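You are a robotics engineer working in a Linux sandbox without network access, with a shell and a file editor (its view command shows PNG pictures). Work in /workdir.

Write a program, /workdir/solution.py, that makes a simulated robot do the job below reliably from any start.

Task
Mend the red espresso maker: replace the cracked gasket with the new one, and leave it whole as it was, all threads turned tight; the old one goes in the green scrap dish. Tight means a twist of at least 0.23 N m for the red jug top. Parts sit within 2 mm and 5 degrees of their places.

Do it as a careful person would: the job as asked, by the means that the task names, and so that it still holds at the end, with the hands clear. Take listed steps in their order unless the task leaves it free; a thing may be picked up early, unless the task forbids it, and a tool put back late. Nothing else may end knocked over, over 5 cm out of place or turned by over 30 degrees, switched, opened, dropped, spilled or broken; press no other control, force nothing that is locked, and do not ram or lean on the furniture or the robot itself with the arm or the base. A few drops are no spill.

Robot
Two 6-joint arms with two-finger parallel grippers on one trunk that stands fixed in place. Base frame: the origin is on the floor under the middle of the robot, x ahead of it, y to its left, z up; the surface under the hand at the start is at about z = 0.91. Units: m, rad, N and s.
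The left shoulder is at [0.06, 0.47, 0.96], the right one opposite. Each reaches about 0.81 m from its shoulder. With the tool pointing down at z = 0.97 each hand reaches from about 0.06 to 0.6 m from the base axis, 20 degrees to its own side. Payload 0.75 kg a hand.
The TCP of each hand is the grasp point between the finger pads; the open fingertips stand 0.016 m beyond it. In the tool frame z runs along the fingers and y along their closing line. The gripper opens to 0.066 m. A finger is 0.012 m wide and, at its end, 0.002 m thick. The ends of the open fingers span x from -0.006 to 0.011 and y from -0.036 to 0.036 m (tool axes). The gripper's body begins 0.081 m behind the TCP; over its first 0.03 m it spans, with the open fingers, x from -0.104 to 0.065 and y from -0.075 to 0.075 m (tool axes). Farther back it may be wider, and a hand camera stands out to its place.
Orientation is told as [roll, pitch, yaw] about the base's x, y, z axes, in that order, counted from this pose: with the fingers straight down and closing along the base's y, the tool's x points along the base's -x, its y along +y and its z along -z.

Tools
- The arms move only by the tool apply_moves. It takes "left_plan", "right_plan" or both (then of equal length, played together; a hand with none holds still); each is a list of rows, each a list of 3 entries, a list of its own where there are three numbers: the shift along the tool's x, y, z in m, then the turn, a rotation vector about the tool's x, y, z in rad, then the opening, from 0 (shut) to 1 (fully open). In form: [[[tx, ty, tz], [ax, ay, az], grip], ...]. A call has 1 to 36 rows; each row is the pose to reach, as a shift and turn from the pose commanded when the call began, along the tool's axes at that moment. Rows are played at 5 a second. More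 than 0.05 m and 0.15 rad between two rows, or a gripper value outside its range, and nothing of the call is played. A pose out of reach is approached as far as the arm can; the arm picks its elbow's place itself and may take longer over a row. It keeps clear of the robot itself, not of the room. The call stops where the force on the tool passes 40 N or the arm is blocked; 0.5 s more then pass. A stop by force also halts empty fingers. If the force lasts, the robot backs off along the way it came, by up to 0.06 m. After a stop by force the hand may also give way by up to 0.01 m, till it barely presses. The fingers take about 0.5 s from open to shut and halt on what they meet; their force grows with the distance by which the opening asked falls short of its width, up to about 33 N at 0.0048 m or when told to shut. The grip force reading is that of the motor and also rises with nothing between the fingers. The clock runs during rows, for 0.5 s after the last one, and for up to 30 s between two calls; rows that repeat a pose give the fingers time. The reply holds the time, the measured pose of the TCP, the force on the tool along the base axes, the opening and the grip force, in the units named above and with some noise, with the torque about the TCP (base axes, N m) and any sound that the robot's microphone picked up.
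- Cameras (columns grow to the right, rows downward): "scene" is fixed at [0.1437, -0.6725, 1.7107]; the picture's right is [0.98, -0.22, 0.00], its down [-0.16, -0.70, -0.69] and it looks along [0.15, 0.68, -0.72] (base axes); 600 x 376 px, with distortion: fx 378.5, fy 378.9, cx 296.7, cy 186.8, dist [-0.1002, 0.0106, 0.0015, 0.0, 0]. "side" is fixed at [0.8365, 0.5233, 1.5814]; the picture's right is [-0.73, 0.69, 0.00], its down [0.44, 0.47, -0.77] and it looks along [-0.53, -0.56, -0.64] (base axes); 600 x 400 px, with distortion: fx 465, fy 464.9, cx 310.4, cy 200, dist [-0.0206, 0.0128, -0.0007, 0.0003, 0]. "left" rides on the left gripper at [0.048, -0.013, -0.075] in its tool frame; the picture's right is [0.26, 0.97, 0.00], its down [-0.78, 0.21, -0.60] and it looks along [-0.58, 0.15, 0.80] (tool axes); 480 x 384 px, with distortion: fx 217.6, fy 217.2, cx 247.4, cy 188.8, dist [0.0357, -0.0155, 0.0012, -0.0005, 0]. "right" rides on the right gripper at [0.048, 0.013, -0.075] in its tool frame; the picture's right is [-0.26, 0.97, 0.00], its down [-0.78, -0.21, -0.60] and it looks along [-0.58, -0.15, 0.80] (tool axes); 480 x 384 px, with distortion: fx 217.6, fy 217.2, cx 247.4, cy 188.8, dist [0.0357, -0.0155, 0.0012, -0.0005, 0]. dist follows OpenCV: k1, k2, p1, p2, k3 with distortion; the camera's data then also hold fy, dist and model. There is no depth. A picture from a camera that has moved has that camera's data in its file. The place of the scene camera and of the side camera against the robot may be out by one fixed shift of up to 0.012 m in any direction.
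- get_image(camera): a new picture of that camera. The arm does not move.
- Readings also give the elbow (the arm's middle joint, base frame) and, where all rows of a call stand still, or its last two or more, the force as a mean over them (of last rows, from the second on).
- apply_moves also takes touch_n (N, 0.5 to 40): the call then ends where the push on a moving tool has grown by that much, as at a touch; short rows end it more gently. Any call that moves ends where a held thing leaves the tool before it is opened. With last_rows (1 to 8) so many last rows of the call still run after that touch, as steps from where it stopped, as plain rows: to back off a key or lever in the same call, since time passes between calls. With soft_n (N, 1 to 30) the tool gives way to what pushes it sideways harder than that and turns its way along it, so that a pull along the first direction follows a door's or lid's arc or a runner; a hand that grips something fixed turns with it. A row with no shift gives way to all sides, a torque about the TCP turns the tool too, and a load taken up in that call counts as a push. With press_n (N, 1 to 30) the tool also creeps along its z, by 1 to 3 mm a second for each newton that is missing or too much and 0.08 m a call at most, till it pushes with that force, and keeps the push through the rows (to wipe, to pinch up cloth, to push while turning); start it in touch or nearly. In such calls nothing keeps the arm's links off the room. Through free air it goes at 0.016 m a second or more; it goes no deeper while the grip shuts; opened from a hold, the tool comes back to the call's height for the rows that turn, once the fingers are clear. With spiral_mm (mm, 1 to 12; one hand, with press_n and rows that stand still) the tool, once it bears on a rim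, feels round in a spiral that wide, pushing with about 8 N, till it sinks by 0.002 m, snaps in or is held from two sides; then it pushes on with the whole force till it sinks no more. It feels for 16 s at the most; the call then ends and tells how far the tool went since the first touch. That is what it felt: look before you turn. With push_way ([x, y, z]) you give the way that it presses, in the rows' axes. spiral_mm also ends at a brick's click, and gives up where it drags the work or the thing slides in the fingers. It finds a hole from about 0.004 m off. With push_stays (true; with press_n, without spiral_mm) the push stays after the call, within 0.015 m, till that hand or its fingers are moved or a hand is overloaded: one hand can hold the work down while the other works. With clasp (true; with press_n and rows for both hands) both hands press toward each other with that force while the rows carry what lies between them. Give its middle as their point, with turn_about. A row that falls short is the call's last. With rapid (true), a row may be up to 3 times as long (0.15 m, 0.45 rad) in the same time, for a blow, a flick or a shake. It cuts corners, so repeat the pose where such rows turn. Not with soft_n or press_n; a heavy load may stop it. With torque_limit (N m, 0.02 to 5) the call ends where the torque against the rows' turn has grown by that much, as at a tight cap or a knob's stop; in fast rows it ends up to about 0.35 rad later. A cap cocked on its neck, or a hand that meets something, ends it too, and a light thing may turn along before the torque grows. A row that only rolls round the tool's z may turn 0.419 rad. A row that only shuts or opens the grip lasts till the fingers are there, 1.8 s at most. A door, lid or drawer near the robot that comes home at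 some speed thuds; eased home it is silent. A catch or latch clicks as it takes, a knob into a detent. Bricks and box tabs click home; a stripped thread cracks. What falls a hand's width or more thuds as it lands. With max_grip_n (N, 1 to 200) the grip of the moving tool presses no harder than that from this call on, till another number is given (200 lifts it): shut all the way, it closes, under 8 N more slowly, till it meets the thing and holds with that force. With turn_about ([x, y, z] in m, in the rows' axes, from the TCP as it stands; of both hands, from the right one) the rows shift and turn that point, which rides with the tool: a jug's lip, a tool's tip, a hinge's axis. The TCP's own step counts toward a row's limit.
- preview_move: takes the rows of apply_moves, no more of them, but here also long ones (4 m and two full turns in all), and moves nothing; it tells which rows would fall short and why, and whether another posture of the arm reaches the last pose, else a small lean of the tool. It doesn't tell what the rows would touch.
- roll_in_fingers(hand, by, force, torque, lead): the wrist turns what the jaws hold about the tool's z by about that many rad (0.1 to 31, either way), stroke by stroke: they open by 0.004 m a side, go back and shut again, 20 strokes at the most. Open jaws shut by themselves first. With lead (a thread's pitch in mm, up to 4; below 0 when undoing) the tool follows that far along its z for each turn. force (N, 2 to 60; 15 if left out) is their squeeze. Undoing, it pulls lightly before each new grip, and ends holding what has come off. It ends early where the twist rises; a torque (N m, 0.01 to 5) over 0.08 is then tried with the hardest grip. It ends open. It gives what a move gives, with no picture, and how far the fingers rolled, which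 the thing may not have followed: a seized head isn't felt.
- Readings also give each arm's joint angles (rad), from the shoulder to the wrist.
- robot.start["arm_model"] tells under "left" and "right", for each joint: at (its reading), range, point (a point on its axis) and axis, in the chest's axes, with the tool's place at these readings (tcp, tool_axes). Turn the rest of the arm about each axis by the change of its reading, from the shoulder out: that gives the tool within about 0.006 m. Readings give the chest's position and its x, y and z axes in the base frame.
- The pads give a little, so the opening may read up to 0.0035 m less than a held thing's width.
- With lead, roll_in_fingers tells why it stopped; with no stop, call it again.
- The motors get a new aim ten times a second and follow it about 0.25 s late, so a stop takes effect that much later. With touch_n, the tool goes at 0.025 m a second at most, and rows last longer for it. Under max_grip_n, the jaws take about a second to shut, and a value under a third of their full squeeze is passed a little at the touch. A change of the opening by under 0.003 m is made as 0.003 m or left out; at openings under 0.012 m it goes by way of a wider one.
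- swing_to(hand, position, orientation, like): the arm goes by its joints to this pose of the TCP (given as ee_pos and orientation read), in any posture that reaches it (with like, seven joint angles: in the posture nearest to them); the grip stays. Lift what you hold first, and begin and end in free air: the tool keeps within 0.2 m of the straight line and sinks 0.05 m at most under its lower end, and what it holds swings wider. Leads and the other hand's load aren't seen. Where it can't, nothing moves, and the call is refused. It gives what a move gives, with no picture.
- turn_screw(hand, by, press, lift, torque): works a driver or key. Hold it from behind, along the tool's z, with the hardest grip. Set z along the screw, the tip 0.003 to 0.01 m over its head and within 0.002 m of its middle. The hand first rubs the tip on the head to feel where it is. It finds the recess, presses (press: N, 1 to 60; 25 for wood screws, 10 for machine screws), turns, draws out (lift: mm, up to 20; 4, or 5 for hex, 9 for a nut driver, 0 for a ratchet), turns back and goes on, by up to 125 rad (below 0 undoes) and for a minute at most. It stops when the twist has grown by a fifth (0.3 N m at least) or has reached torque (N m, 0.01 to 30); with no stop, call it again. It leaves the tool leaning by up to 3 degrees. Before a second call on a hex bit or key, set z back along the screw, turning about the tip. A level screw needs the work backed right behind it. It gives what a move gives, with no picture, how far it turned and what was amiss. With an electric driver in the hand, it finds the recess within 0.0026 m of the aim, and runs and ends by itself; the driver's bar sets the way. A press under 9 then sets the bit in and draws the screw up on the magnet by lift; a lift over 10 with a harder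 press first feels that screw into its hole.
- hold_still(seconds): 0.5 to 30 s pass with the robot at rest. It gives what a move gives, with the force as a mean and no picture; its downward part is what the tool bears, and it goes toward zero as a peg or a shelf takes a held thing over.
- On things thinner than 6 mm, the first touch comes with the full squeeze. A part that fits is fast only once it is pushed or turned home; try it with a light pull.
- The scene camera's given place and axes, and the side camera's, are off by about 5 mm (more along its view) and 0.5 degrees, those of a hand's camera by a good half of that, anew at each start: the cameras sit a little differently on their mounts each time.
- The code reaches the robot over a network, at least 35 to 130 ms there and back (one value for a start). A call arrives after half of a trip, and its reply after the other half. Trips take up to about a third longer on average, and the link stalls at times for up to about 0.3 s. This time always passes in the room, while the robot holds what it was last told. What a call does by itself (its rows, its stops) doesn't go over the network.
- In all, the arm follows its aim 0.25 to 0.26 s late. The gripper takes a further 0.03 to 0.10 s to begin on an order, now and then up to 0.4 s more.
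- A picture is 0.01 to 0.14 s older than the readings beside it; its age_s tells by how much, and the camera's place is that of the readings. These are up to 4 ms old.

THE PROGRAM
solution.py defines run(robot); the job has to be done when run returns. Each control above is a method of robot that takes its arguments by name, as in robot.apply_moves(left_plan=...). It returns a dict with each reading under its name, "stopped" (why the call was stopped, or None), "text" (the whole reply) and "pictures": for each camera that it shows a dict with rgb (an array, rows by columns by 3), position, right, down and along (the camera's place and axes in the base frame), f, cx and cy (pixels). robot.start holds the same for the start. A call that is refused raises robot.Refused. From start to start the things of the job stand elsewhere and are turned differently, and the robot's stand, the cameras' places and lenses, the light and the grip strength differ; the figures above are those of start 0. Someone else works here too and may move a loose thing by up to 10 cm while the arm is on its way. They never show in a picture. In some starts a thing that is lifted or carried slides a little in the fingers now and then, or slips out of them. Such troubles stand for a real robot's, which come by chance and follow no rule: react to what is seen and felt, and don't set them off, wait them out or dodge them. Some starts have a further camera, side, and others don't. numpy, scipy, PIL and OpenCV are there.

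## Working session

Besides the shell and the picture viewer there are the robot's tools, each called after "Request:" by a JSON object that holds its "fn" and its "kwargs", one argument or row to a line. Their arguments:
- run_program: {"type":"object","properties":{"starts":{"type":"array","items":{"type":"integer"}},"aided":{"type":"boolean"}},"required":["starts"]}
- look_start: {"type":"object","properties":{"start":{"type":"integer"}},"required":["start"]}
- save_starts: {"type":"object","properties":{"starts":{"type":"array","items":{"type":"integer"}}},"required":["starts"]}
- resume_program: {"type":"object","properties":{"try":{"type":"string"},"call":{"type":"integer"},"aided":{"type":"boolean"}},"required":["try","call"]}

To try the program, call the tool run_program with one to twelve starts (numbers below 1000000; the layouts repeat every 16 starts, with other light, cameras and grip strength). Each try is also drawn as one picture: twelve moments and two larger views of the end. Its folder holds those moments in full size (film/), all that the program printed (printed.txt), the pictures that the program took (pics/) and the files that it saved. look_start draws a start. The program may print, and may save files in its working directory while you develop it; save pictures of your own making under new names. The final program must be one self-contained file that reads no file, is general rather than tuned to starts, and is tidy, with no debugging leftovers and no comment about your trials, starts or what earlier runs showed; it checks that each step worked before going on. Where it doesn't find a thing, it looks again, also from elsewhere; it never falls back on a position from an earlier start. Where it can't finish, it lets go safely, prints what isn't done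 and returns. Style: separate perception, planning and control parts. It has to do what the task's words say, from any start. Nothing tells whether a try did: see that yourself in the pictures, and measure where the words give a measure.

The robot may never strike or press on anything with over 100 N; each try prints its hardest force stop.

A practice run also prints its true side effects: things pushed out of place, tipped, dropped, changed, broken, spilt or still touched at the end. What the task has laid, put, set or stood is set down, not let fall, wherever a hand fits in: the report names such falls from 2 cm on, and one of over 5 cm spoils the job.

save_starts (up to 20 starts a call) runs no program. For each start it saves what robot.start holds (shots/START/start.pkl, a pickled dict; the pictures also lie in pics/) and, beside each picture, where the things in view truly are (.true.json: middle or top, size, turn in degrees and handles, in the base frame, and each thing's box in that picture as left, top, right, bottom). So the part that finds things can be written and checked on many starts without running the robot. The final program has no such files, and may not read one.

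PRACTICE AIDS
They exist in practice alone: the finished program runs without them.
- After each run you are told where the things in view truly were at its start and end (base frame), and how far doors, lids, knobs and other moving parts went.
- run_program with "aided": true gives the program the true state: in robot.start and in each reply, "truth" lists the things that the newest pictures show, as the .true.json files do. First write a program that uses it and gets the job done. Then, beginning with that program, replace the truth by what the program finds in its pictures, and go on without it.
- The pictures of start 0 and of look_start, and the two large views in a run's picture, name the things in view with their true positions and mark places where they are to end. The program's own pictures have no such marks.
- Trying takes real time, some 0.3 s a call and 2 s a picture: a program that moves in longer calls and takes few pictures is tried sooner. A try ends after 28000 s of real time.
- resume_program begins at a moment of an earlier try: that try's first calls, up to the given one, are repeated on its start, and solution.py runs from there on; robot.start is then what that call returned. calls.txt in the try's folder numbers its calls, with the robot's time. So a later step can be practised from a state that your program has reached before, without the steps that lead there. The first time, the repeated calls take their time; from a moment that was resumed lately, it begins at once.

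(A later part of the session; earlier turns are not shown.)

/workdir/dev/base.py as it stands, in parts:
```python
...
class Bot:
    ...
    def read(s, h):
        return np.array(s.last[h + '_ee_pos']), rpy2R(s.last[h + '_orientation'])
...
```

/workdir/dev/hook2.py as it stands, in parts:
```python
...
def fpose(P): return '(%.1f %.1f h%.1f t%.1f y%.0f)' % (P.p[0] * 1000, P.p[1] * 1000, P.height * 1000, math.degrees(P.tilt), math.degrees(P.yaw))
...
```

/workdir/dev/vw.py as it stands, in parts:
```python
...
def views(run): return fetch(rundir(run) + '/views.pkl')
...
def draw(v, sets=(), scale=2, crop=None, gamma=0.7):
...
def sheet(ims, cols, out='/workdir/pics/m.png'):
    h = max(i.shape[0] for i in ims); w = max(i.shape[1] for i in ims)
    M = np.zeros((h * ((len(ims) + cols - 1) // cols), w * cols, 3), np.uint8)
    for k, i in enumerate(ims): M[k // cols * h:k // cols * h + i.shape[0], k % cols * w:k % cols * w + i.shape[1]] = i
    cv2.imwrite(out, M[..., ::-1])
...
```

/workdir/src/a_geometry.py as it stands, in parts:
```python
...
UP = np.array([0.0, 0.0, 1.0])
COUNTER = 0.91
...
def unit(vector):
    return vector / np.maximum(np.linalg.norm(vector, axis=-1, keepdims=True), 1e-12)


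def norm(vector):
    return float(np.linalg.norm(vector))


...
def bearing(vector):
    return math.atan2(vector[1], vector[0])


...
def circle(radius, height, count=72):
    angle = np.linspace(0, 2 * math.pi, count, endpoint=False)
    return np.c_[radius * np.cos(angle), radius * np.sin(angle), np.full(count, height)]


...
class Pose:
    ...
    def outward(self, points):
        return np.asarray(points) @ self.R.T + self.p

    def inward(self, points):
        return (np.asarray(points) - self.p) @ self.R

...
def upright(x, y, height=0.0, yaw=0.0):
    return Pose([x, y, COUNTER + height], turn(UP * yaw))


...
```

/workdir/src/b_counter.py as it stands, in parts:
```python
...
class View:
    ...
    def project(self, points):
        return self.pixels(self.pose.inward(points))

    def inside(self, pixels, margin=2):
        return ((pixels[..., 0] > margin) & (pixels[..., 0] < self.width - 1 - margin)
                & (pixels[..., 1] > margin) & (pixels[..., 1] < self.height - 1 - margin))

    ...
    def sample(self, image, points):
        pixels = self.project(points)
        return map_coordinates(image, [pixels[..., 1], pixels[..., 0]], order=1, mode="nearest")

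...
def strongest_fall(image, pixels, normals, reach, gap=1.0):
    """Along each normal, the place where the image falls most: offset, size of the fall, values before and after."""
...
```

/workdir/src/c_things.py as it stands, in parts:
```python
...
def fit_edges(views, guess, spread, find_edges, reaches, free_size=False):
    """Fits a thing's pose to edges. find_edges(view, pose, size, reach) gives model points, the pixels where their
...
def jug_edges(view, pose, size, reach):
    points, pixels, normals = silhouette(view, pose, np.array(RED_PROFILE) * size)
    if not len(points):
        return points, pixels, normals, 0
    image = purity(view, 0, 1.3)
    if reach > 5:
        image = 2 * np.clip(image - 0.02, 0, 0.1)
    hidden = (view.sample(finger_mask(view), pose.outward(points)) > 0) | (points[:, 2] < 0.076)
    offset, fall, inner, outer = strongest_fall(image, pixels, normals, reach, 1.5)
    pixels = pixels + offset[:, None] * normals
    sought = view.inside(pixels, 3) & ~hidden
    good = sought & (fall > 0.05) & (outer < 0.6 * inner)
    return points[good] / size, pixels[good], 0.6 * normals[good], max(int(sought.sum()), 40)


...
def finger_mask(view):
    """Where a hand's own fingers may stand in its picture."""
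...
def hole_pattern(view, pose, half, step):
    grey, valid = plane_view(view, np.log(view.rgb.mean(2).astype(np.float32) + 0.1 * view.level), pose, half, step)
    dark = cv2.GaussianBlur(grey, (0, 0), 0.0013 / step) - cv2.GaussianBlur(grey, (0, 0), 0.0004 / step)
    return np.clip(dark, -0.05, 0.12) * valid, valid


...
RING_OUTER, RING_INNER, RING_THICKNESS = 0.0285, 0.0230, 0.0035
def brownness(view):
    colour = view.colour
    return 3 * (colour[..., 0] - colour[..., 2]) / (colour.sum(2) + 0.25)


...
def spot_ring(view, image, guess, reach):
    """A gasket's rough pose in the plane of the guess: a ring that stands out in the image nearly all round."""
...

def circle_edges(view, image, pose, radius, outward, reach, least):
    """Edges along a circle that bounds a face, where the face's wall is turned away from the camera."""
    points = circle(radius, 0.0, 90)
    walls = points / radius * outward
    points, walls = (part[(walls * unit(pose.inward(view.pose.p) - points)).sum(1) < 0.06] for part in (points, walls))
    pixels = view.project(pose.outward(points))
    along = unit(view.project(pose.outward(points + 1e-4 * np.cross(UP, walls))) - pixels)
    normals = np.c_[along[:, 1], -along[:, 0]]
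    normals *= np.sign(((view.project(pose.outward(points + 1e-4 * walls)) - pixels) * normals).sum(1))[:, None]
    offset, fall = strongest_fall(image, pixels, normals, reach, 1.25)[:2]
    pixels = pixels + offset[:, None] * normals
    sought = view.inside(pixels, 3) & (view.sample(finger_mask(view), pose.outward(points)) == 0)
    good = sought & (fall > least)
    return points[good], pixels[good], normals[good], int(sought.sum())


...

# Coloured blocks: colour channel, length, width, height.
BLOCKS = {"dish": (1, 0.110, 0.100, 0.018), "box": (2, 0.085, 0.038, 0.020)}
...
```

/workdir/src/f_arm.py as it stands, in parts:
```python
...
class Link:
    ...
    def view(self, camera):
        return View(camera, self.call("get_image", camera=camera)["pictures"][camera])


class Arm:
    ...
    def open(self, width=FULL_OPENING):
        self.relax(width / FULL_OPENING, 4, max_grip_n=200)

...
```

View /workdir/pics/m.png

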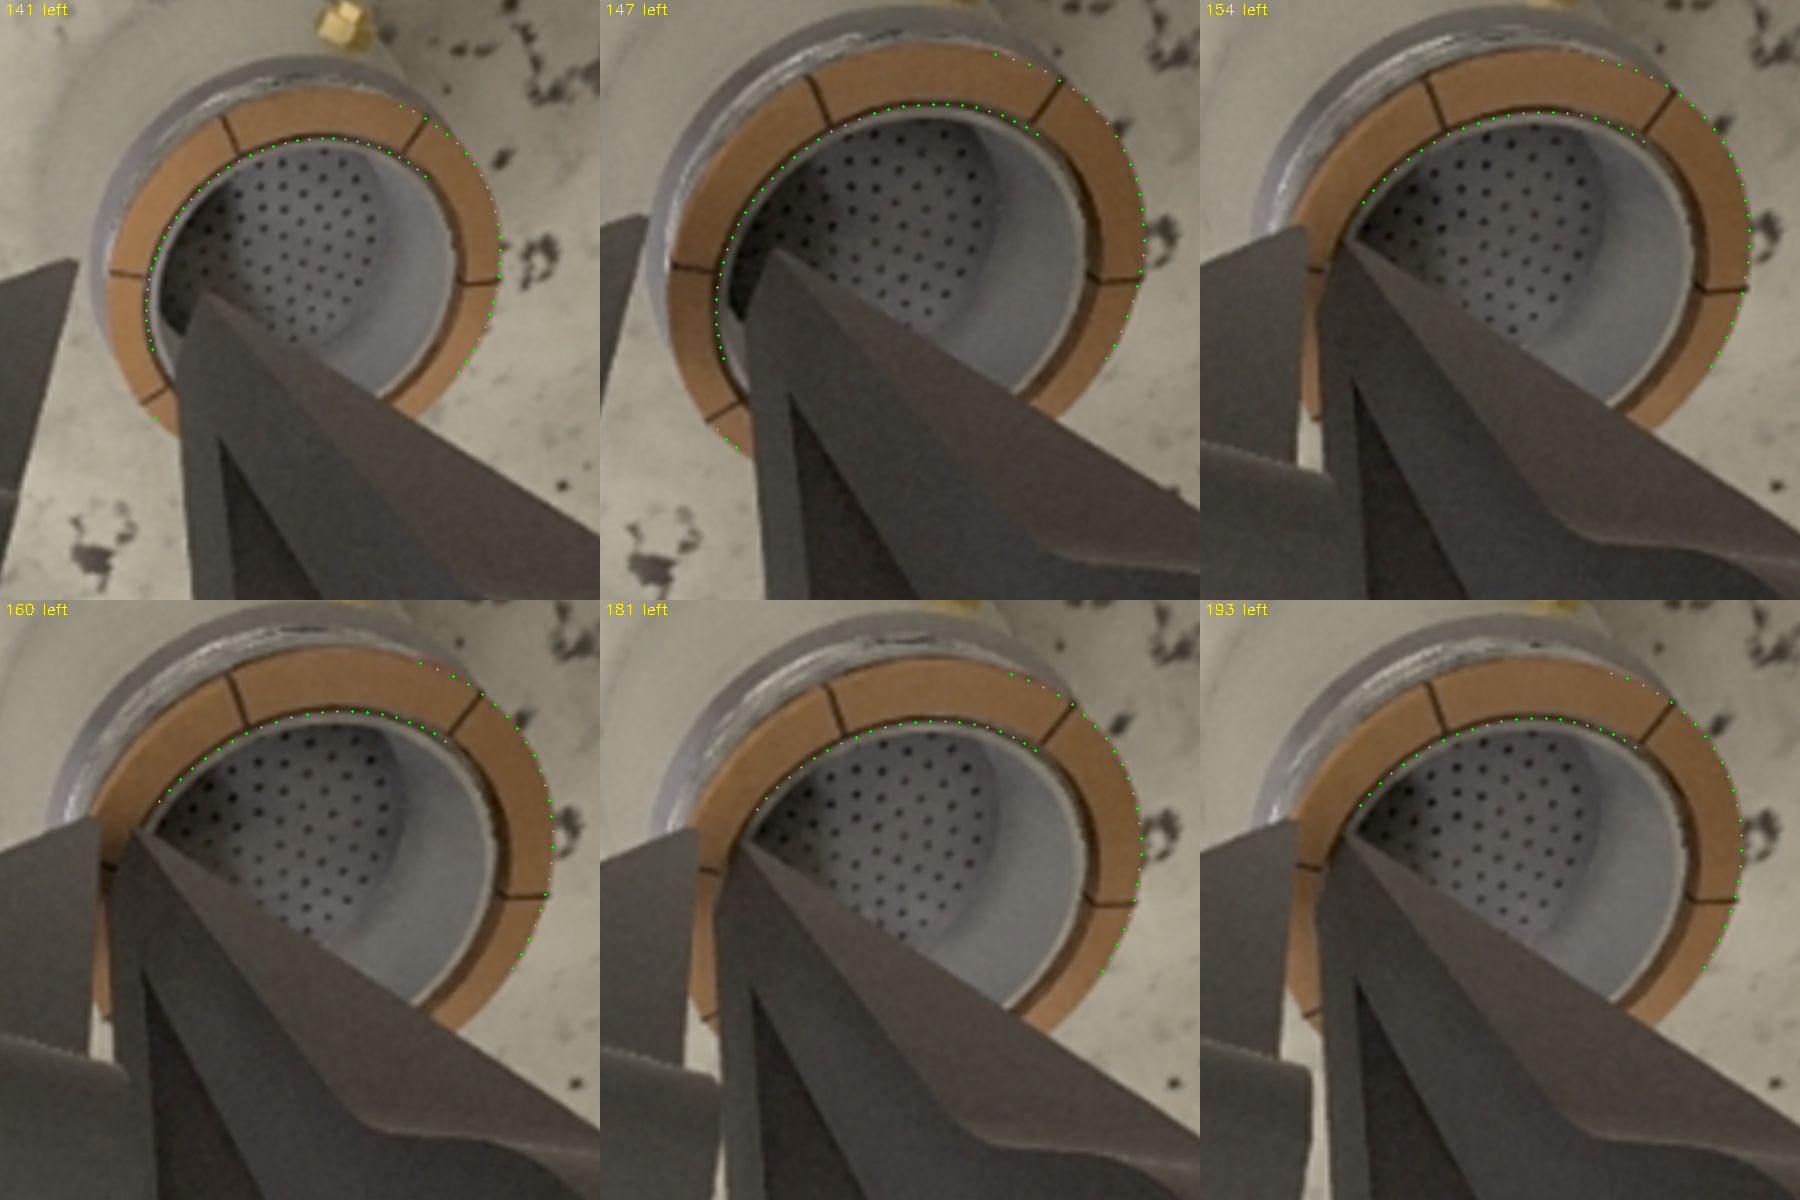

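```bash
cd /workdir; python3 - <<'E'
import re
s=open('src/c_things.py').read()
a=s.index('def circle_edges'); b=s.index('# Coloured blocks')
new='''def circle_edges(view, image, pose, radius, height, facing, reach):
    """Edges along one of a gasket's rims, where the wall at that rim faces the camera, or where it doesn't."""
    points = circle(radius, height, 90)
    walls = unit(points * [1, 1, 0]) * (1 if radius == RING_OUTER else -1)
    chosen = ((walls * unit(pose.inward(view.pose.p) - points)).sum(1) > 0) == facing
    points, walls = points[chosen], walls[chosen]
    pixels = view.project(pose.outward(points))
    along = unit(view.project(pose.outward(points + 1e-4 * np.cross(UP, walls))) - pixels)
    normals = np.c_[along[:, 1], -along[:, 0]]
    normals *= np.sign(((view.project(pose.outward(points + 1e-4 * walls)) - pixels) * normals).sum(1))[:, None]
    offset, fall = strongest_fall(image, pixels, normals, reach, 1.25)[:2]
    pixels = pixels + offset[:, None] * normals
    sought = view.inside(pixels, 3) & (view.sample(view.fingers, pose.outward(points)) == 0)
    good = sought & (fall > 0.06)
    return points[good], pixels[good], normals[good], int(sought.sum())


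def find_ring(view, shade, guess, reach, tilt=0.15):
    """A gasket's pose, or None. shade gives the image in which it stands out."""
    image, light = shade(view), np.log(view.light + 0.1 * view.level)
    rims = ((image, RING_OUTER, 0.0, False), (image, RING_OUTER, -RING_THICKNESS, True),
            (image, RING_INNER, 0.0, False), (light, RING_INNER, 0.0, True))

    def edges(view, pose, size, reach):
        found = [circle_edges(view, image, pose, radius, height, facing, reach) for image, radius, height, facing in rims]
        return tuple(np.vstack(parts) for parts in list(zip(*found))[:3]) + (max(sum(rim[3] for rim in found), 90),)

    pose = spot_ring(view, image, guess, reach)
    if pose is None:
        return None
    scale = view.focal[0] / norm(pose.p - view.pose.p)
    pose, _, share = fit_edges([view], pose, [0.005, 0.005, 0.005, tilt, tilt, 0], edges,
                               (max(2.5, 0.0025 * scale), 2.5, 2, 2))
    find_ring.share = share
    return pose if share > 0.5 else None


'''
s=s[:a]+new+s[b:]
s=s.replace('view.sample(view.fingers,','view.sample(finger_mask(view),')
open('src/c_things.py','w').write(s)
E
cat dev/lib.py
cat > dev/r3.py <<'E'
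exec(open('dev/vw.py').read().split("if __name__")[0])
ims=[]
for run in ('034','033','032'):
  for v in views(run):
    t=[t for t in v.truth if 'cracked' in t['name']]
    if not t or v.n<140: continue
    t=t[0]
    g = upright(t['centre'][0]+.002,t['centre'][1]+.007,t['centre'][2]-COUNTER+0.0015)
    p = find_ring(v, brownness, g, 0.015)
    print(run, v.n, v.opening, p and fpose(p), '%.2f'%find_ring.share, t['centre'], t['tilt'])
    if p is None: continue
    image = brownness(v); light=np.log(v.light + 0.1 * v.level)
    sets=[(p.outward(circle_edges(v, im, p, r, h, f, 2)[0]), (0,255,0)) for im,r,h,f in ((image, RING_OUTER, 0.0, False), (image, RING_OUTER, -RING_THICKNESS, True),
            (image, RING_INNER, 0.0, False), (light, RING_INNER, 0.0, True))]
    if (run,v.n) in (('034',141),('034',154),('034',221),('033',193),('033',235),('032',188)): ims.append(draw(v, sets, scale=4, crop=(g.p, 300)))
sheet(ims[:6],3)
E
python3 dev/r3.py
```

```text
import glob
VERBOSE=0; RESUME=None; LAST=99
for f in sorted(glob.glob('/workdir/src/*.py')) + ['/workdir/dev/hook2.py']:
    exec(compile(open(f).read(), f, 'exec'))
034 141 0.0139 (375.1 127.7 h63.1 t1.9 y0) 0.95 [0.373, 0.121, 0.971] 0
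034 147 0.0139 (375.3 127.9 h62.7 t1.0 y-0) 0.86 [0.373, 0.121, 0.971] 0
034 154 0.0039 (374.3 127.2 h68.7 t5.8 y-0) 0.79 [0.374, 0.121, 0.971] 0
034 160 0.0037 (374.5 127.0 h68.5 t5.9 y-0) 0.77 [0.374, 0.121, 0.971] 0
034 181 0.0046 (375.1 126.7 h67.3 t5.5 y-0) 0.87 [0.374, 0.12, 0.971] 0
034 193 0.0053 (375.5 127.1 h65.7 t3.8 y-0) 0.81 [0.374, 0.12, 0.971] 0
034 207 0.0049 (375.2 127.7 h72.0 t7.9 y0) 0.88 [0.374, 0.121, 0.975] 1
034 215 0.0048 (376.2 127.2 h62.5 t1.7 y-0) 0.72 [0.374, 0.12, 0.972] 0
034 221 0.0054 (377.6 127.1 h64.4 t2.8 y-0) 0.66 [0.375, 0.12, 0.974] 4
034 223 0.0143 (376.3 125.5 h63.0 t1.4 y0) 0.78 [0.375, 0.119, 0.971] 0
033 141 0.0139 (375.2 127.8 h62.9 t1.6 y0) 0.92 [0.373, 0.121, 0.971] 0
033 145 0.0139 (375.1 127.9 h63.5 t2.0 y-0) 0.90 [0.373, 0.121, 0.971] 0
033 157 0.0036 (375.1 126.9 h68.7 t6.2 y-0) 0.82 [0.374, 0.12, 0.972] 2
033 170 0.0037 (374.6 126.6 h68.0 t7.3 y-0) 0.67 [0.374, 0.12, 0.971] 0
033 174 0.0043 (374.6 125.8 h68.1 t7.2 y-0) 0.71 [0.374, 0.119, 0.971] 1
033 178 0.0049 (375.6 126.7 h66.2 t4.0 y-0) 0.87 [0.374, 0.12, 0.972] 1
033 186 0.0054 (375.3 123.8 h69.4 t5.6 y0) 0.66 [0.375, 0.118, 0.973] 1
033 193 0.0145 (376.0 123.8 h63.3 t2.1 y0) 0.78 [0.374, 0.117, 0.971] 0
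033 199 0.0 (376.2 124.4 h60.6 t18.2 y1) 0.69 [0.373, 0.116, 0.976] 13
033 209 0.0 (372.7 118.5 h65.3 t9.9 y0) 0.76 [0.371, 0.112, 0.971] 8
033 222 0.0 (373.4 118.8 h63.0 t10.5 y-0) 0.82 [0.371, 0.112, 0.971] 8
033 235 0.0 (372.9 119.1 h63.5 t9.8 y-0) 0.82 [0.371, 0.112, 0.971] 8
033 240 0.0 (372.6 118.8 h63.5 t10.8 y-0) 0.80 [0.371, 0.112, 0.971] 9
033 248 0.0 (372.2 118.5 h64.3 t10.7 y-0) 0.79 [0.37, 0.112, 0.971] 9
033 253 0.0139 (372.4 118.9 h62.6 t11.2 y-0) 0.76 [0.37, 0.112, 0.971] 9
033 265 0.0 (372.6 119.4 h63.4 t10.8 y-0) 0.83 [0.371, 0.112, 0.971] 9
033 278 0.0 (372.5 119.4 h63.7 t10.4 y-0) 0.83 [0.371, 0.112, 0.971] 9
033 282 0.0 (372.5 119.3 h63.8 t10.5 y-0) 0.82 [0.371, 0.112, 0.971] 9
033 286 0.0 (372.6 119.3 h63.5 t10.4 y-0) 0.84 [0.371, 0.112, 0.971] 9
033 299 0.0 (372.2 119.7 h63.7 t11.1 y-0) 0.84 [0.371, 0.113, 0.971] 9
033 310 0.0 (372.3 119.7 h63.8 t10.0 y-0) 0.80 [0.371, 0.113, 0.971] 9
033 316 0.0139 (372.7 119.5 h62.8 t11.4 y-1) 0.82 [0.371, 0.113, 0.971] 9
033 319 0.0 (372.4 119.4 h63.9 t9.8 y-0) 0.84 [0.371, 0.113, 0.971] 9
033 328 0.0 (372.4 119.4 h63.9 t10.3 y-0) 0.83 [0.371, 0.113, 0.971] 9
033 332 0.0 (372.5 119.4 h63.5 t10.5 y-0) 0.84 [0.371, 0.113, 0.971] 9
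033 343 0.0 (372.4 119.4 h63.8 t10.0 y-0) 0.86 [0.371, 0.113, 0.971] 9
033 350 0.0 (372.5 119.4 h63.8 t10.9 y-0) 0.80 [0.371, 0.113, 0.971] 9
033 363 0.0 (372.3 119.6 h64.1 t9.5 y-0) 0.77 [0.371, 0.112, 0.971] 9
032 141 0.0156 (375.0 127.8 h63.1 t2.3 y0) 0.98 [0.373, 0.121, 0.971] 0
032 150 0.0156 (375.2 127.8 h62.9 t1.4 y-0) 0.86 [0.373, 0.121, 0.971] 0
032 158 0.0156 (376.1 124.9 h63.6 t3.0 y0) 0.85 [0.375, 0.118, 0.971] 0
032 163 0.0156 (376.8 125.2 h62.4 t0.6 y-0) 0.77 [0.375, 0.118, 0.971] 0
032 172 0.0163 (376.9 121.9 h63.7 t3.1 y0) 0.80 [0.376, 0.115, 0.971] 0
032 176 0.0163 (377.2 122.2 h62.4 t2.2 y-0) 0.79 [0.376, 0.115, 0.971] 0
032 186 0.016 None 0.79 [0.522, 0.238, 0.924] 154
032 188 0.016 (526.3 243.9 h12.1 t25.3 y3) 0.91 [0.522, 0.238, 0.924] 154
032 191 0.016 (526.8 244.8 h16.9 t28.6 y4) 0.82 [0.522, 0.238, 0.924] 154
032 208 0.016 None 0.82 [0.518, 0.239, 0.924] 154
032 213 0.016 (522.5 245.1 h15.5 t27.2 y3) 0.83 [0.518, 0.239, 0.924] 154
032 224 0.0034 (483.9 302.2 h31.9 t26.7 y-2) 0.72 [0.482, 0.295, 0.944] 148
```

View /workdir/pics/m.png

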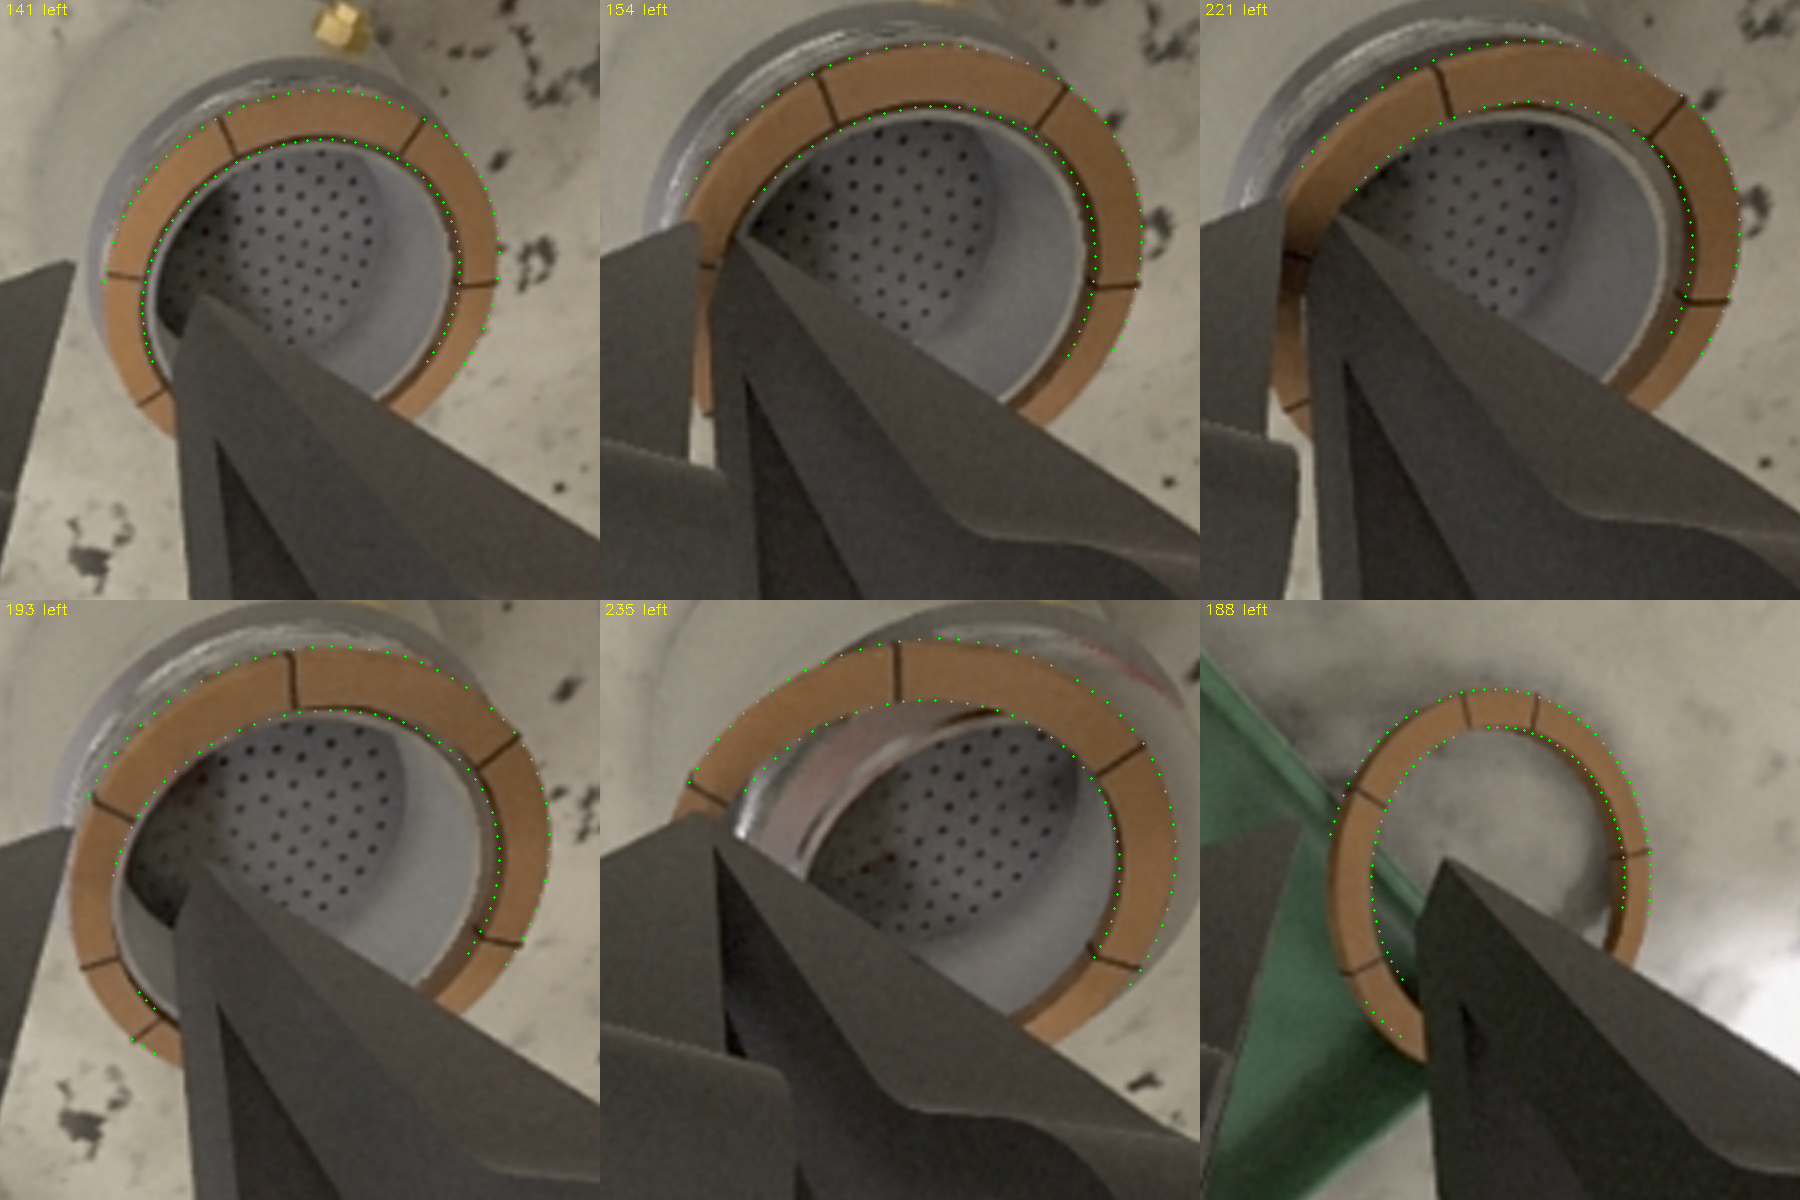

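```bash
cd /workdir; cat > dev/r4.py <<'E'
exec(open('dev/vw.py').read().split("if __name__")[0])
vs = {v.n:v for v in views('034')}
for n in (141,147,154,160,181,193):
    v=vs[n]
    g = upright(0.3752,0.1275,0.0625)
    image = brownness(v); light=np.log(v.light + 0.1 * v.level)
    lin = (v.colour[...,0]-v.colour[...,2])*2
    for nm,imgs in (('norm',(image,light)),('lin',(lin,v.light/v.level))):
        rims=((imgs[0], RING_OUTER, 0.0, False), (imgs[0], RING_OUTER, -RING_THICKNESS, True),(imgs[0], RING_INNER, 0.0, False), (imgs[1], RING_INNER, 0.0, True))
        def edges(view, pose, size, reach):
            found = [circle_edges(view, image, pose, radius, height, facing, reach) for image, radius, height, facing in rims]
            return tuple(np.vstack(parts) for parts in list(zip(*found))[:3]) + (max(sum(rim[3] for rim in found), 90),)
        p=fit_edges([v], g, [0.005,0.005,0,0,0,0], edges,(3,2,2))[0]
        out=[]
        for im,r,h,f in rims:
            pts,pix,nor,_=circle_edges(v,im,p,r,h,f,2)
            res=((pix-v.project(p.outward(pts)))*nor).sum(1)
            ang=np.degrees(np.arctan2(pts[:,1],pts[:,0]))
            o=np.argsort((ang-np.degrees(bearing(v.pose.p-p.p))+ (0 if (r==RING_OUTER)!=f else 180))%360)
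            out.append(np.array([np.median(c) for c in np.array_split(res[o],4)]).round(2))
        free=fit_edges([v], p, [0.005,0.005,0.005,.15,.15,0], edges,(2,2,2))[0]
        print(n,nm,fpose(p),*out,fpose(free))
E
python3 dev/r4.py
```

```text
141 norm (375.3 127.9 h62.5 t0.0 y-0) [-0.31 -0.39 -0.25  0.38] [0.05 0.24 0.39 0.01] [ 0.68  0.36 -0.    0.07] [-0.96 -0.89 -1.11 -1.28] (375.1 127.7 h63.1 t1.9 y0)
141 lin (375.1 127.9 h62.5 t0.0 y-0) [ 0.08 -0.09 -0.08  0.1 ] [-0.14 -0.07 -0.    0.09] [ 0.03  0.12 -0.28 -0.37] [-1.18 -1.09 -1.15 -1.26] (374.9 127.7 h63.4 t0.1 y0)
147 norm (375.4 127.9 h62.5 t0.0 y-0) [-0.66 -0.45 -0.49  0.12] [0.04 0.4  0.41 0.09] [0.78 0.21 0.12 0.27] [-1.67 -0.89 -1.07 -1.41] (375.3 127.9 h62.7 t1.0 y-0)
147 lin (375.2 127.9 h62.5 t0.0 y0) [-0.03 -0.03 -0.2   0.  ] [-0.19 -0.    0.15  0.27] [-0.27  0.19 -0.03 -0.06] [-1.58 -1.22 -1.29 -1.41] (375.0 127.8 h63.2 t0.6 y-0)
154 norm (376.2 128.4 h62.5 t0.0 y0) [-0.29 -0.43 -0.4  -0.17] [0.31 0.77 0.89 0.81] [0.84 0.96 0.85 0.6 ] [-1.14 -1.08 -1.18 -1.42] (374.4 127.2 h68.7 t5.8 y-0)
154 lin (376.2 128.5 h62.5 t0.0 y0) [-0.04 -0.22 -0.29 -0.35] [0.05 0.23 0.33 0.46] [-0.57  0.49  0.35  0.  ] [-1.2  -1.11 -1.15 -1.32] (375.3 127.9 h65.5 t3.1 y-0)
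160 norm (376.4 128.2 h62.5 t0.0 y0) [-0.36 -0.43 -0.4  -0.05] [0.12 0.94 1.12 0.82] [0.81 0.86 0.46 0.47] [-1.13 -1.11 -1.17 -1.54] (374.5 127.0 h68.5 t5.9 y-0)
160 lin (376.3 128.2 h62.5 t0.0 y-0) [-0.08 -0.23 -0.42 -0.32] [-0.27  0.21  0.32  0.44] [-0.57  0.55  0.42  0.04] [-1.22 -1.14 -1.08 -1.34] (375.3 127.7 h65.9 t4.2 y0)
181 norm (376.6 127.4 h62.5 t0.0 y-0) [-0.64 -0.47 -0.63  0.13] [0.17 0.82 0.81 0.25] [0.98 0.91 0.57 0.37] [-1.02 -0.93 -1.04 -1.29] (375.1 126.7 h67.3 t5.5 y-0)
181 lin (376.5 127.4 h62.5 t0.0 y-0) [-0.17 -0.27 -0.53 -0.22] [-0.18  0.11  0.19  0.23] [-0.43  0.47  0.38 -0.04] [-1.17 -1.04 -1.04 -1.17] (375.7 127.1 h65.5 t4.4 y0)
193 norm (376.5 127.6 h62.5 t0.0 y-0) [-0.63 -0.41 -0.45  0.11] [0.02 0.77 0.57 0.1 ] [0.64 0.57 0.16 0.23] [-0.96 -0.85 -1.21 -1.39] (375.5 127.1 h65.7 t3.8 y-0)
193 lin (376.3 127.6 h62.5 t0.0 y0) [-0.17 -0.21 -0.28 -0.12] [-0.17  0.14  0.2   0.22] [-0.8   0.26  0.13 -0.07] [-1.18 -1.05 -1.25 -1.28] (375.8 127.3 h64.3 t2.2 y-0)
```

```bash
cd /workdir; cat > dev/f1.py <<'E'
exec(open('dev/vw.py').read().split("if __name__")[0])
vs = {v.n:v for v in views('034')}
ims=[]
for h in (0.030,0.036,0.042):
  for n in (141,147,154):
    v=vs[n]
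    g = upright(0.3752,0.1279,h) if n<150 else upright(0.3762,0.1283,h)
    pat,valid=hole_pattern(v,g,0.024,0.0001)
    im=np.clip(200-pat*1500,0,255).astype(np.uint8); im=cv2.cvtColor(im,cv2.COLOR_GRAY2RGB)
    cv2.drawMarker(im,(240,240),(255,0,0))
    for k in range(1,6): cv2.circle(im,(240,240),int(38.3*k),(0,200,0),1)
    ims.append(im)
sheet(ims,3)
E
python3 dev/f1.py; grep -h -o '"name": "two-cup funnel"[^}]*' -r shots runs/034_start0 2>/dev/null | head -2; python3 - <<'E'
exec(open('/workdir/dev/vw.py').read().split("if __name__")[0])
print([t for t in views('034')[0].truth if 'funnel' in t['name'] or 'boiler' in t['name']])
E
```

```text
[{'name': 'two-cup boiler', 'centre': [0.373, 0.121, 0.939], 'size': [0.077, 0.077, 0.058], 'yaw': -142.0, 'tilt': 0, 'foot_top_z': [0.91, 0.968]}, {'name': 'two-cup funnel', 'centre': [0.373, 0.121, 0.944], 'size': [0.054, 0.054, 0.053], 'yaw': -142.0, 'tilt': 0, 'foot_top_z': [0.918, 0.971]}]
```

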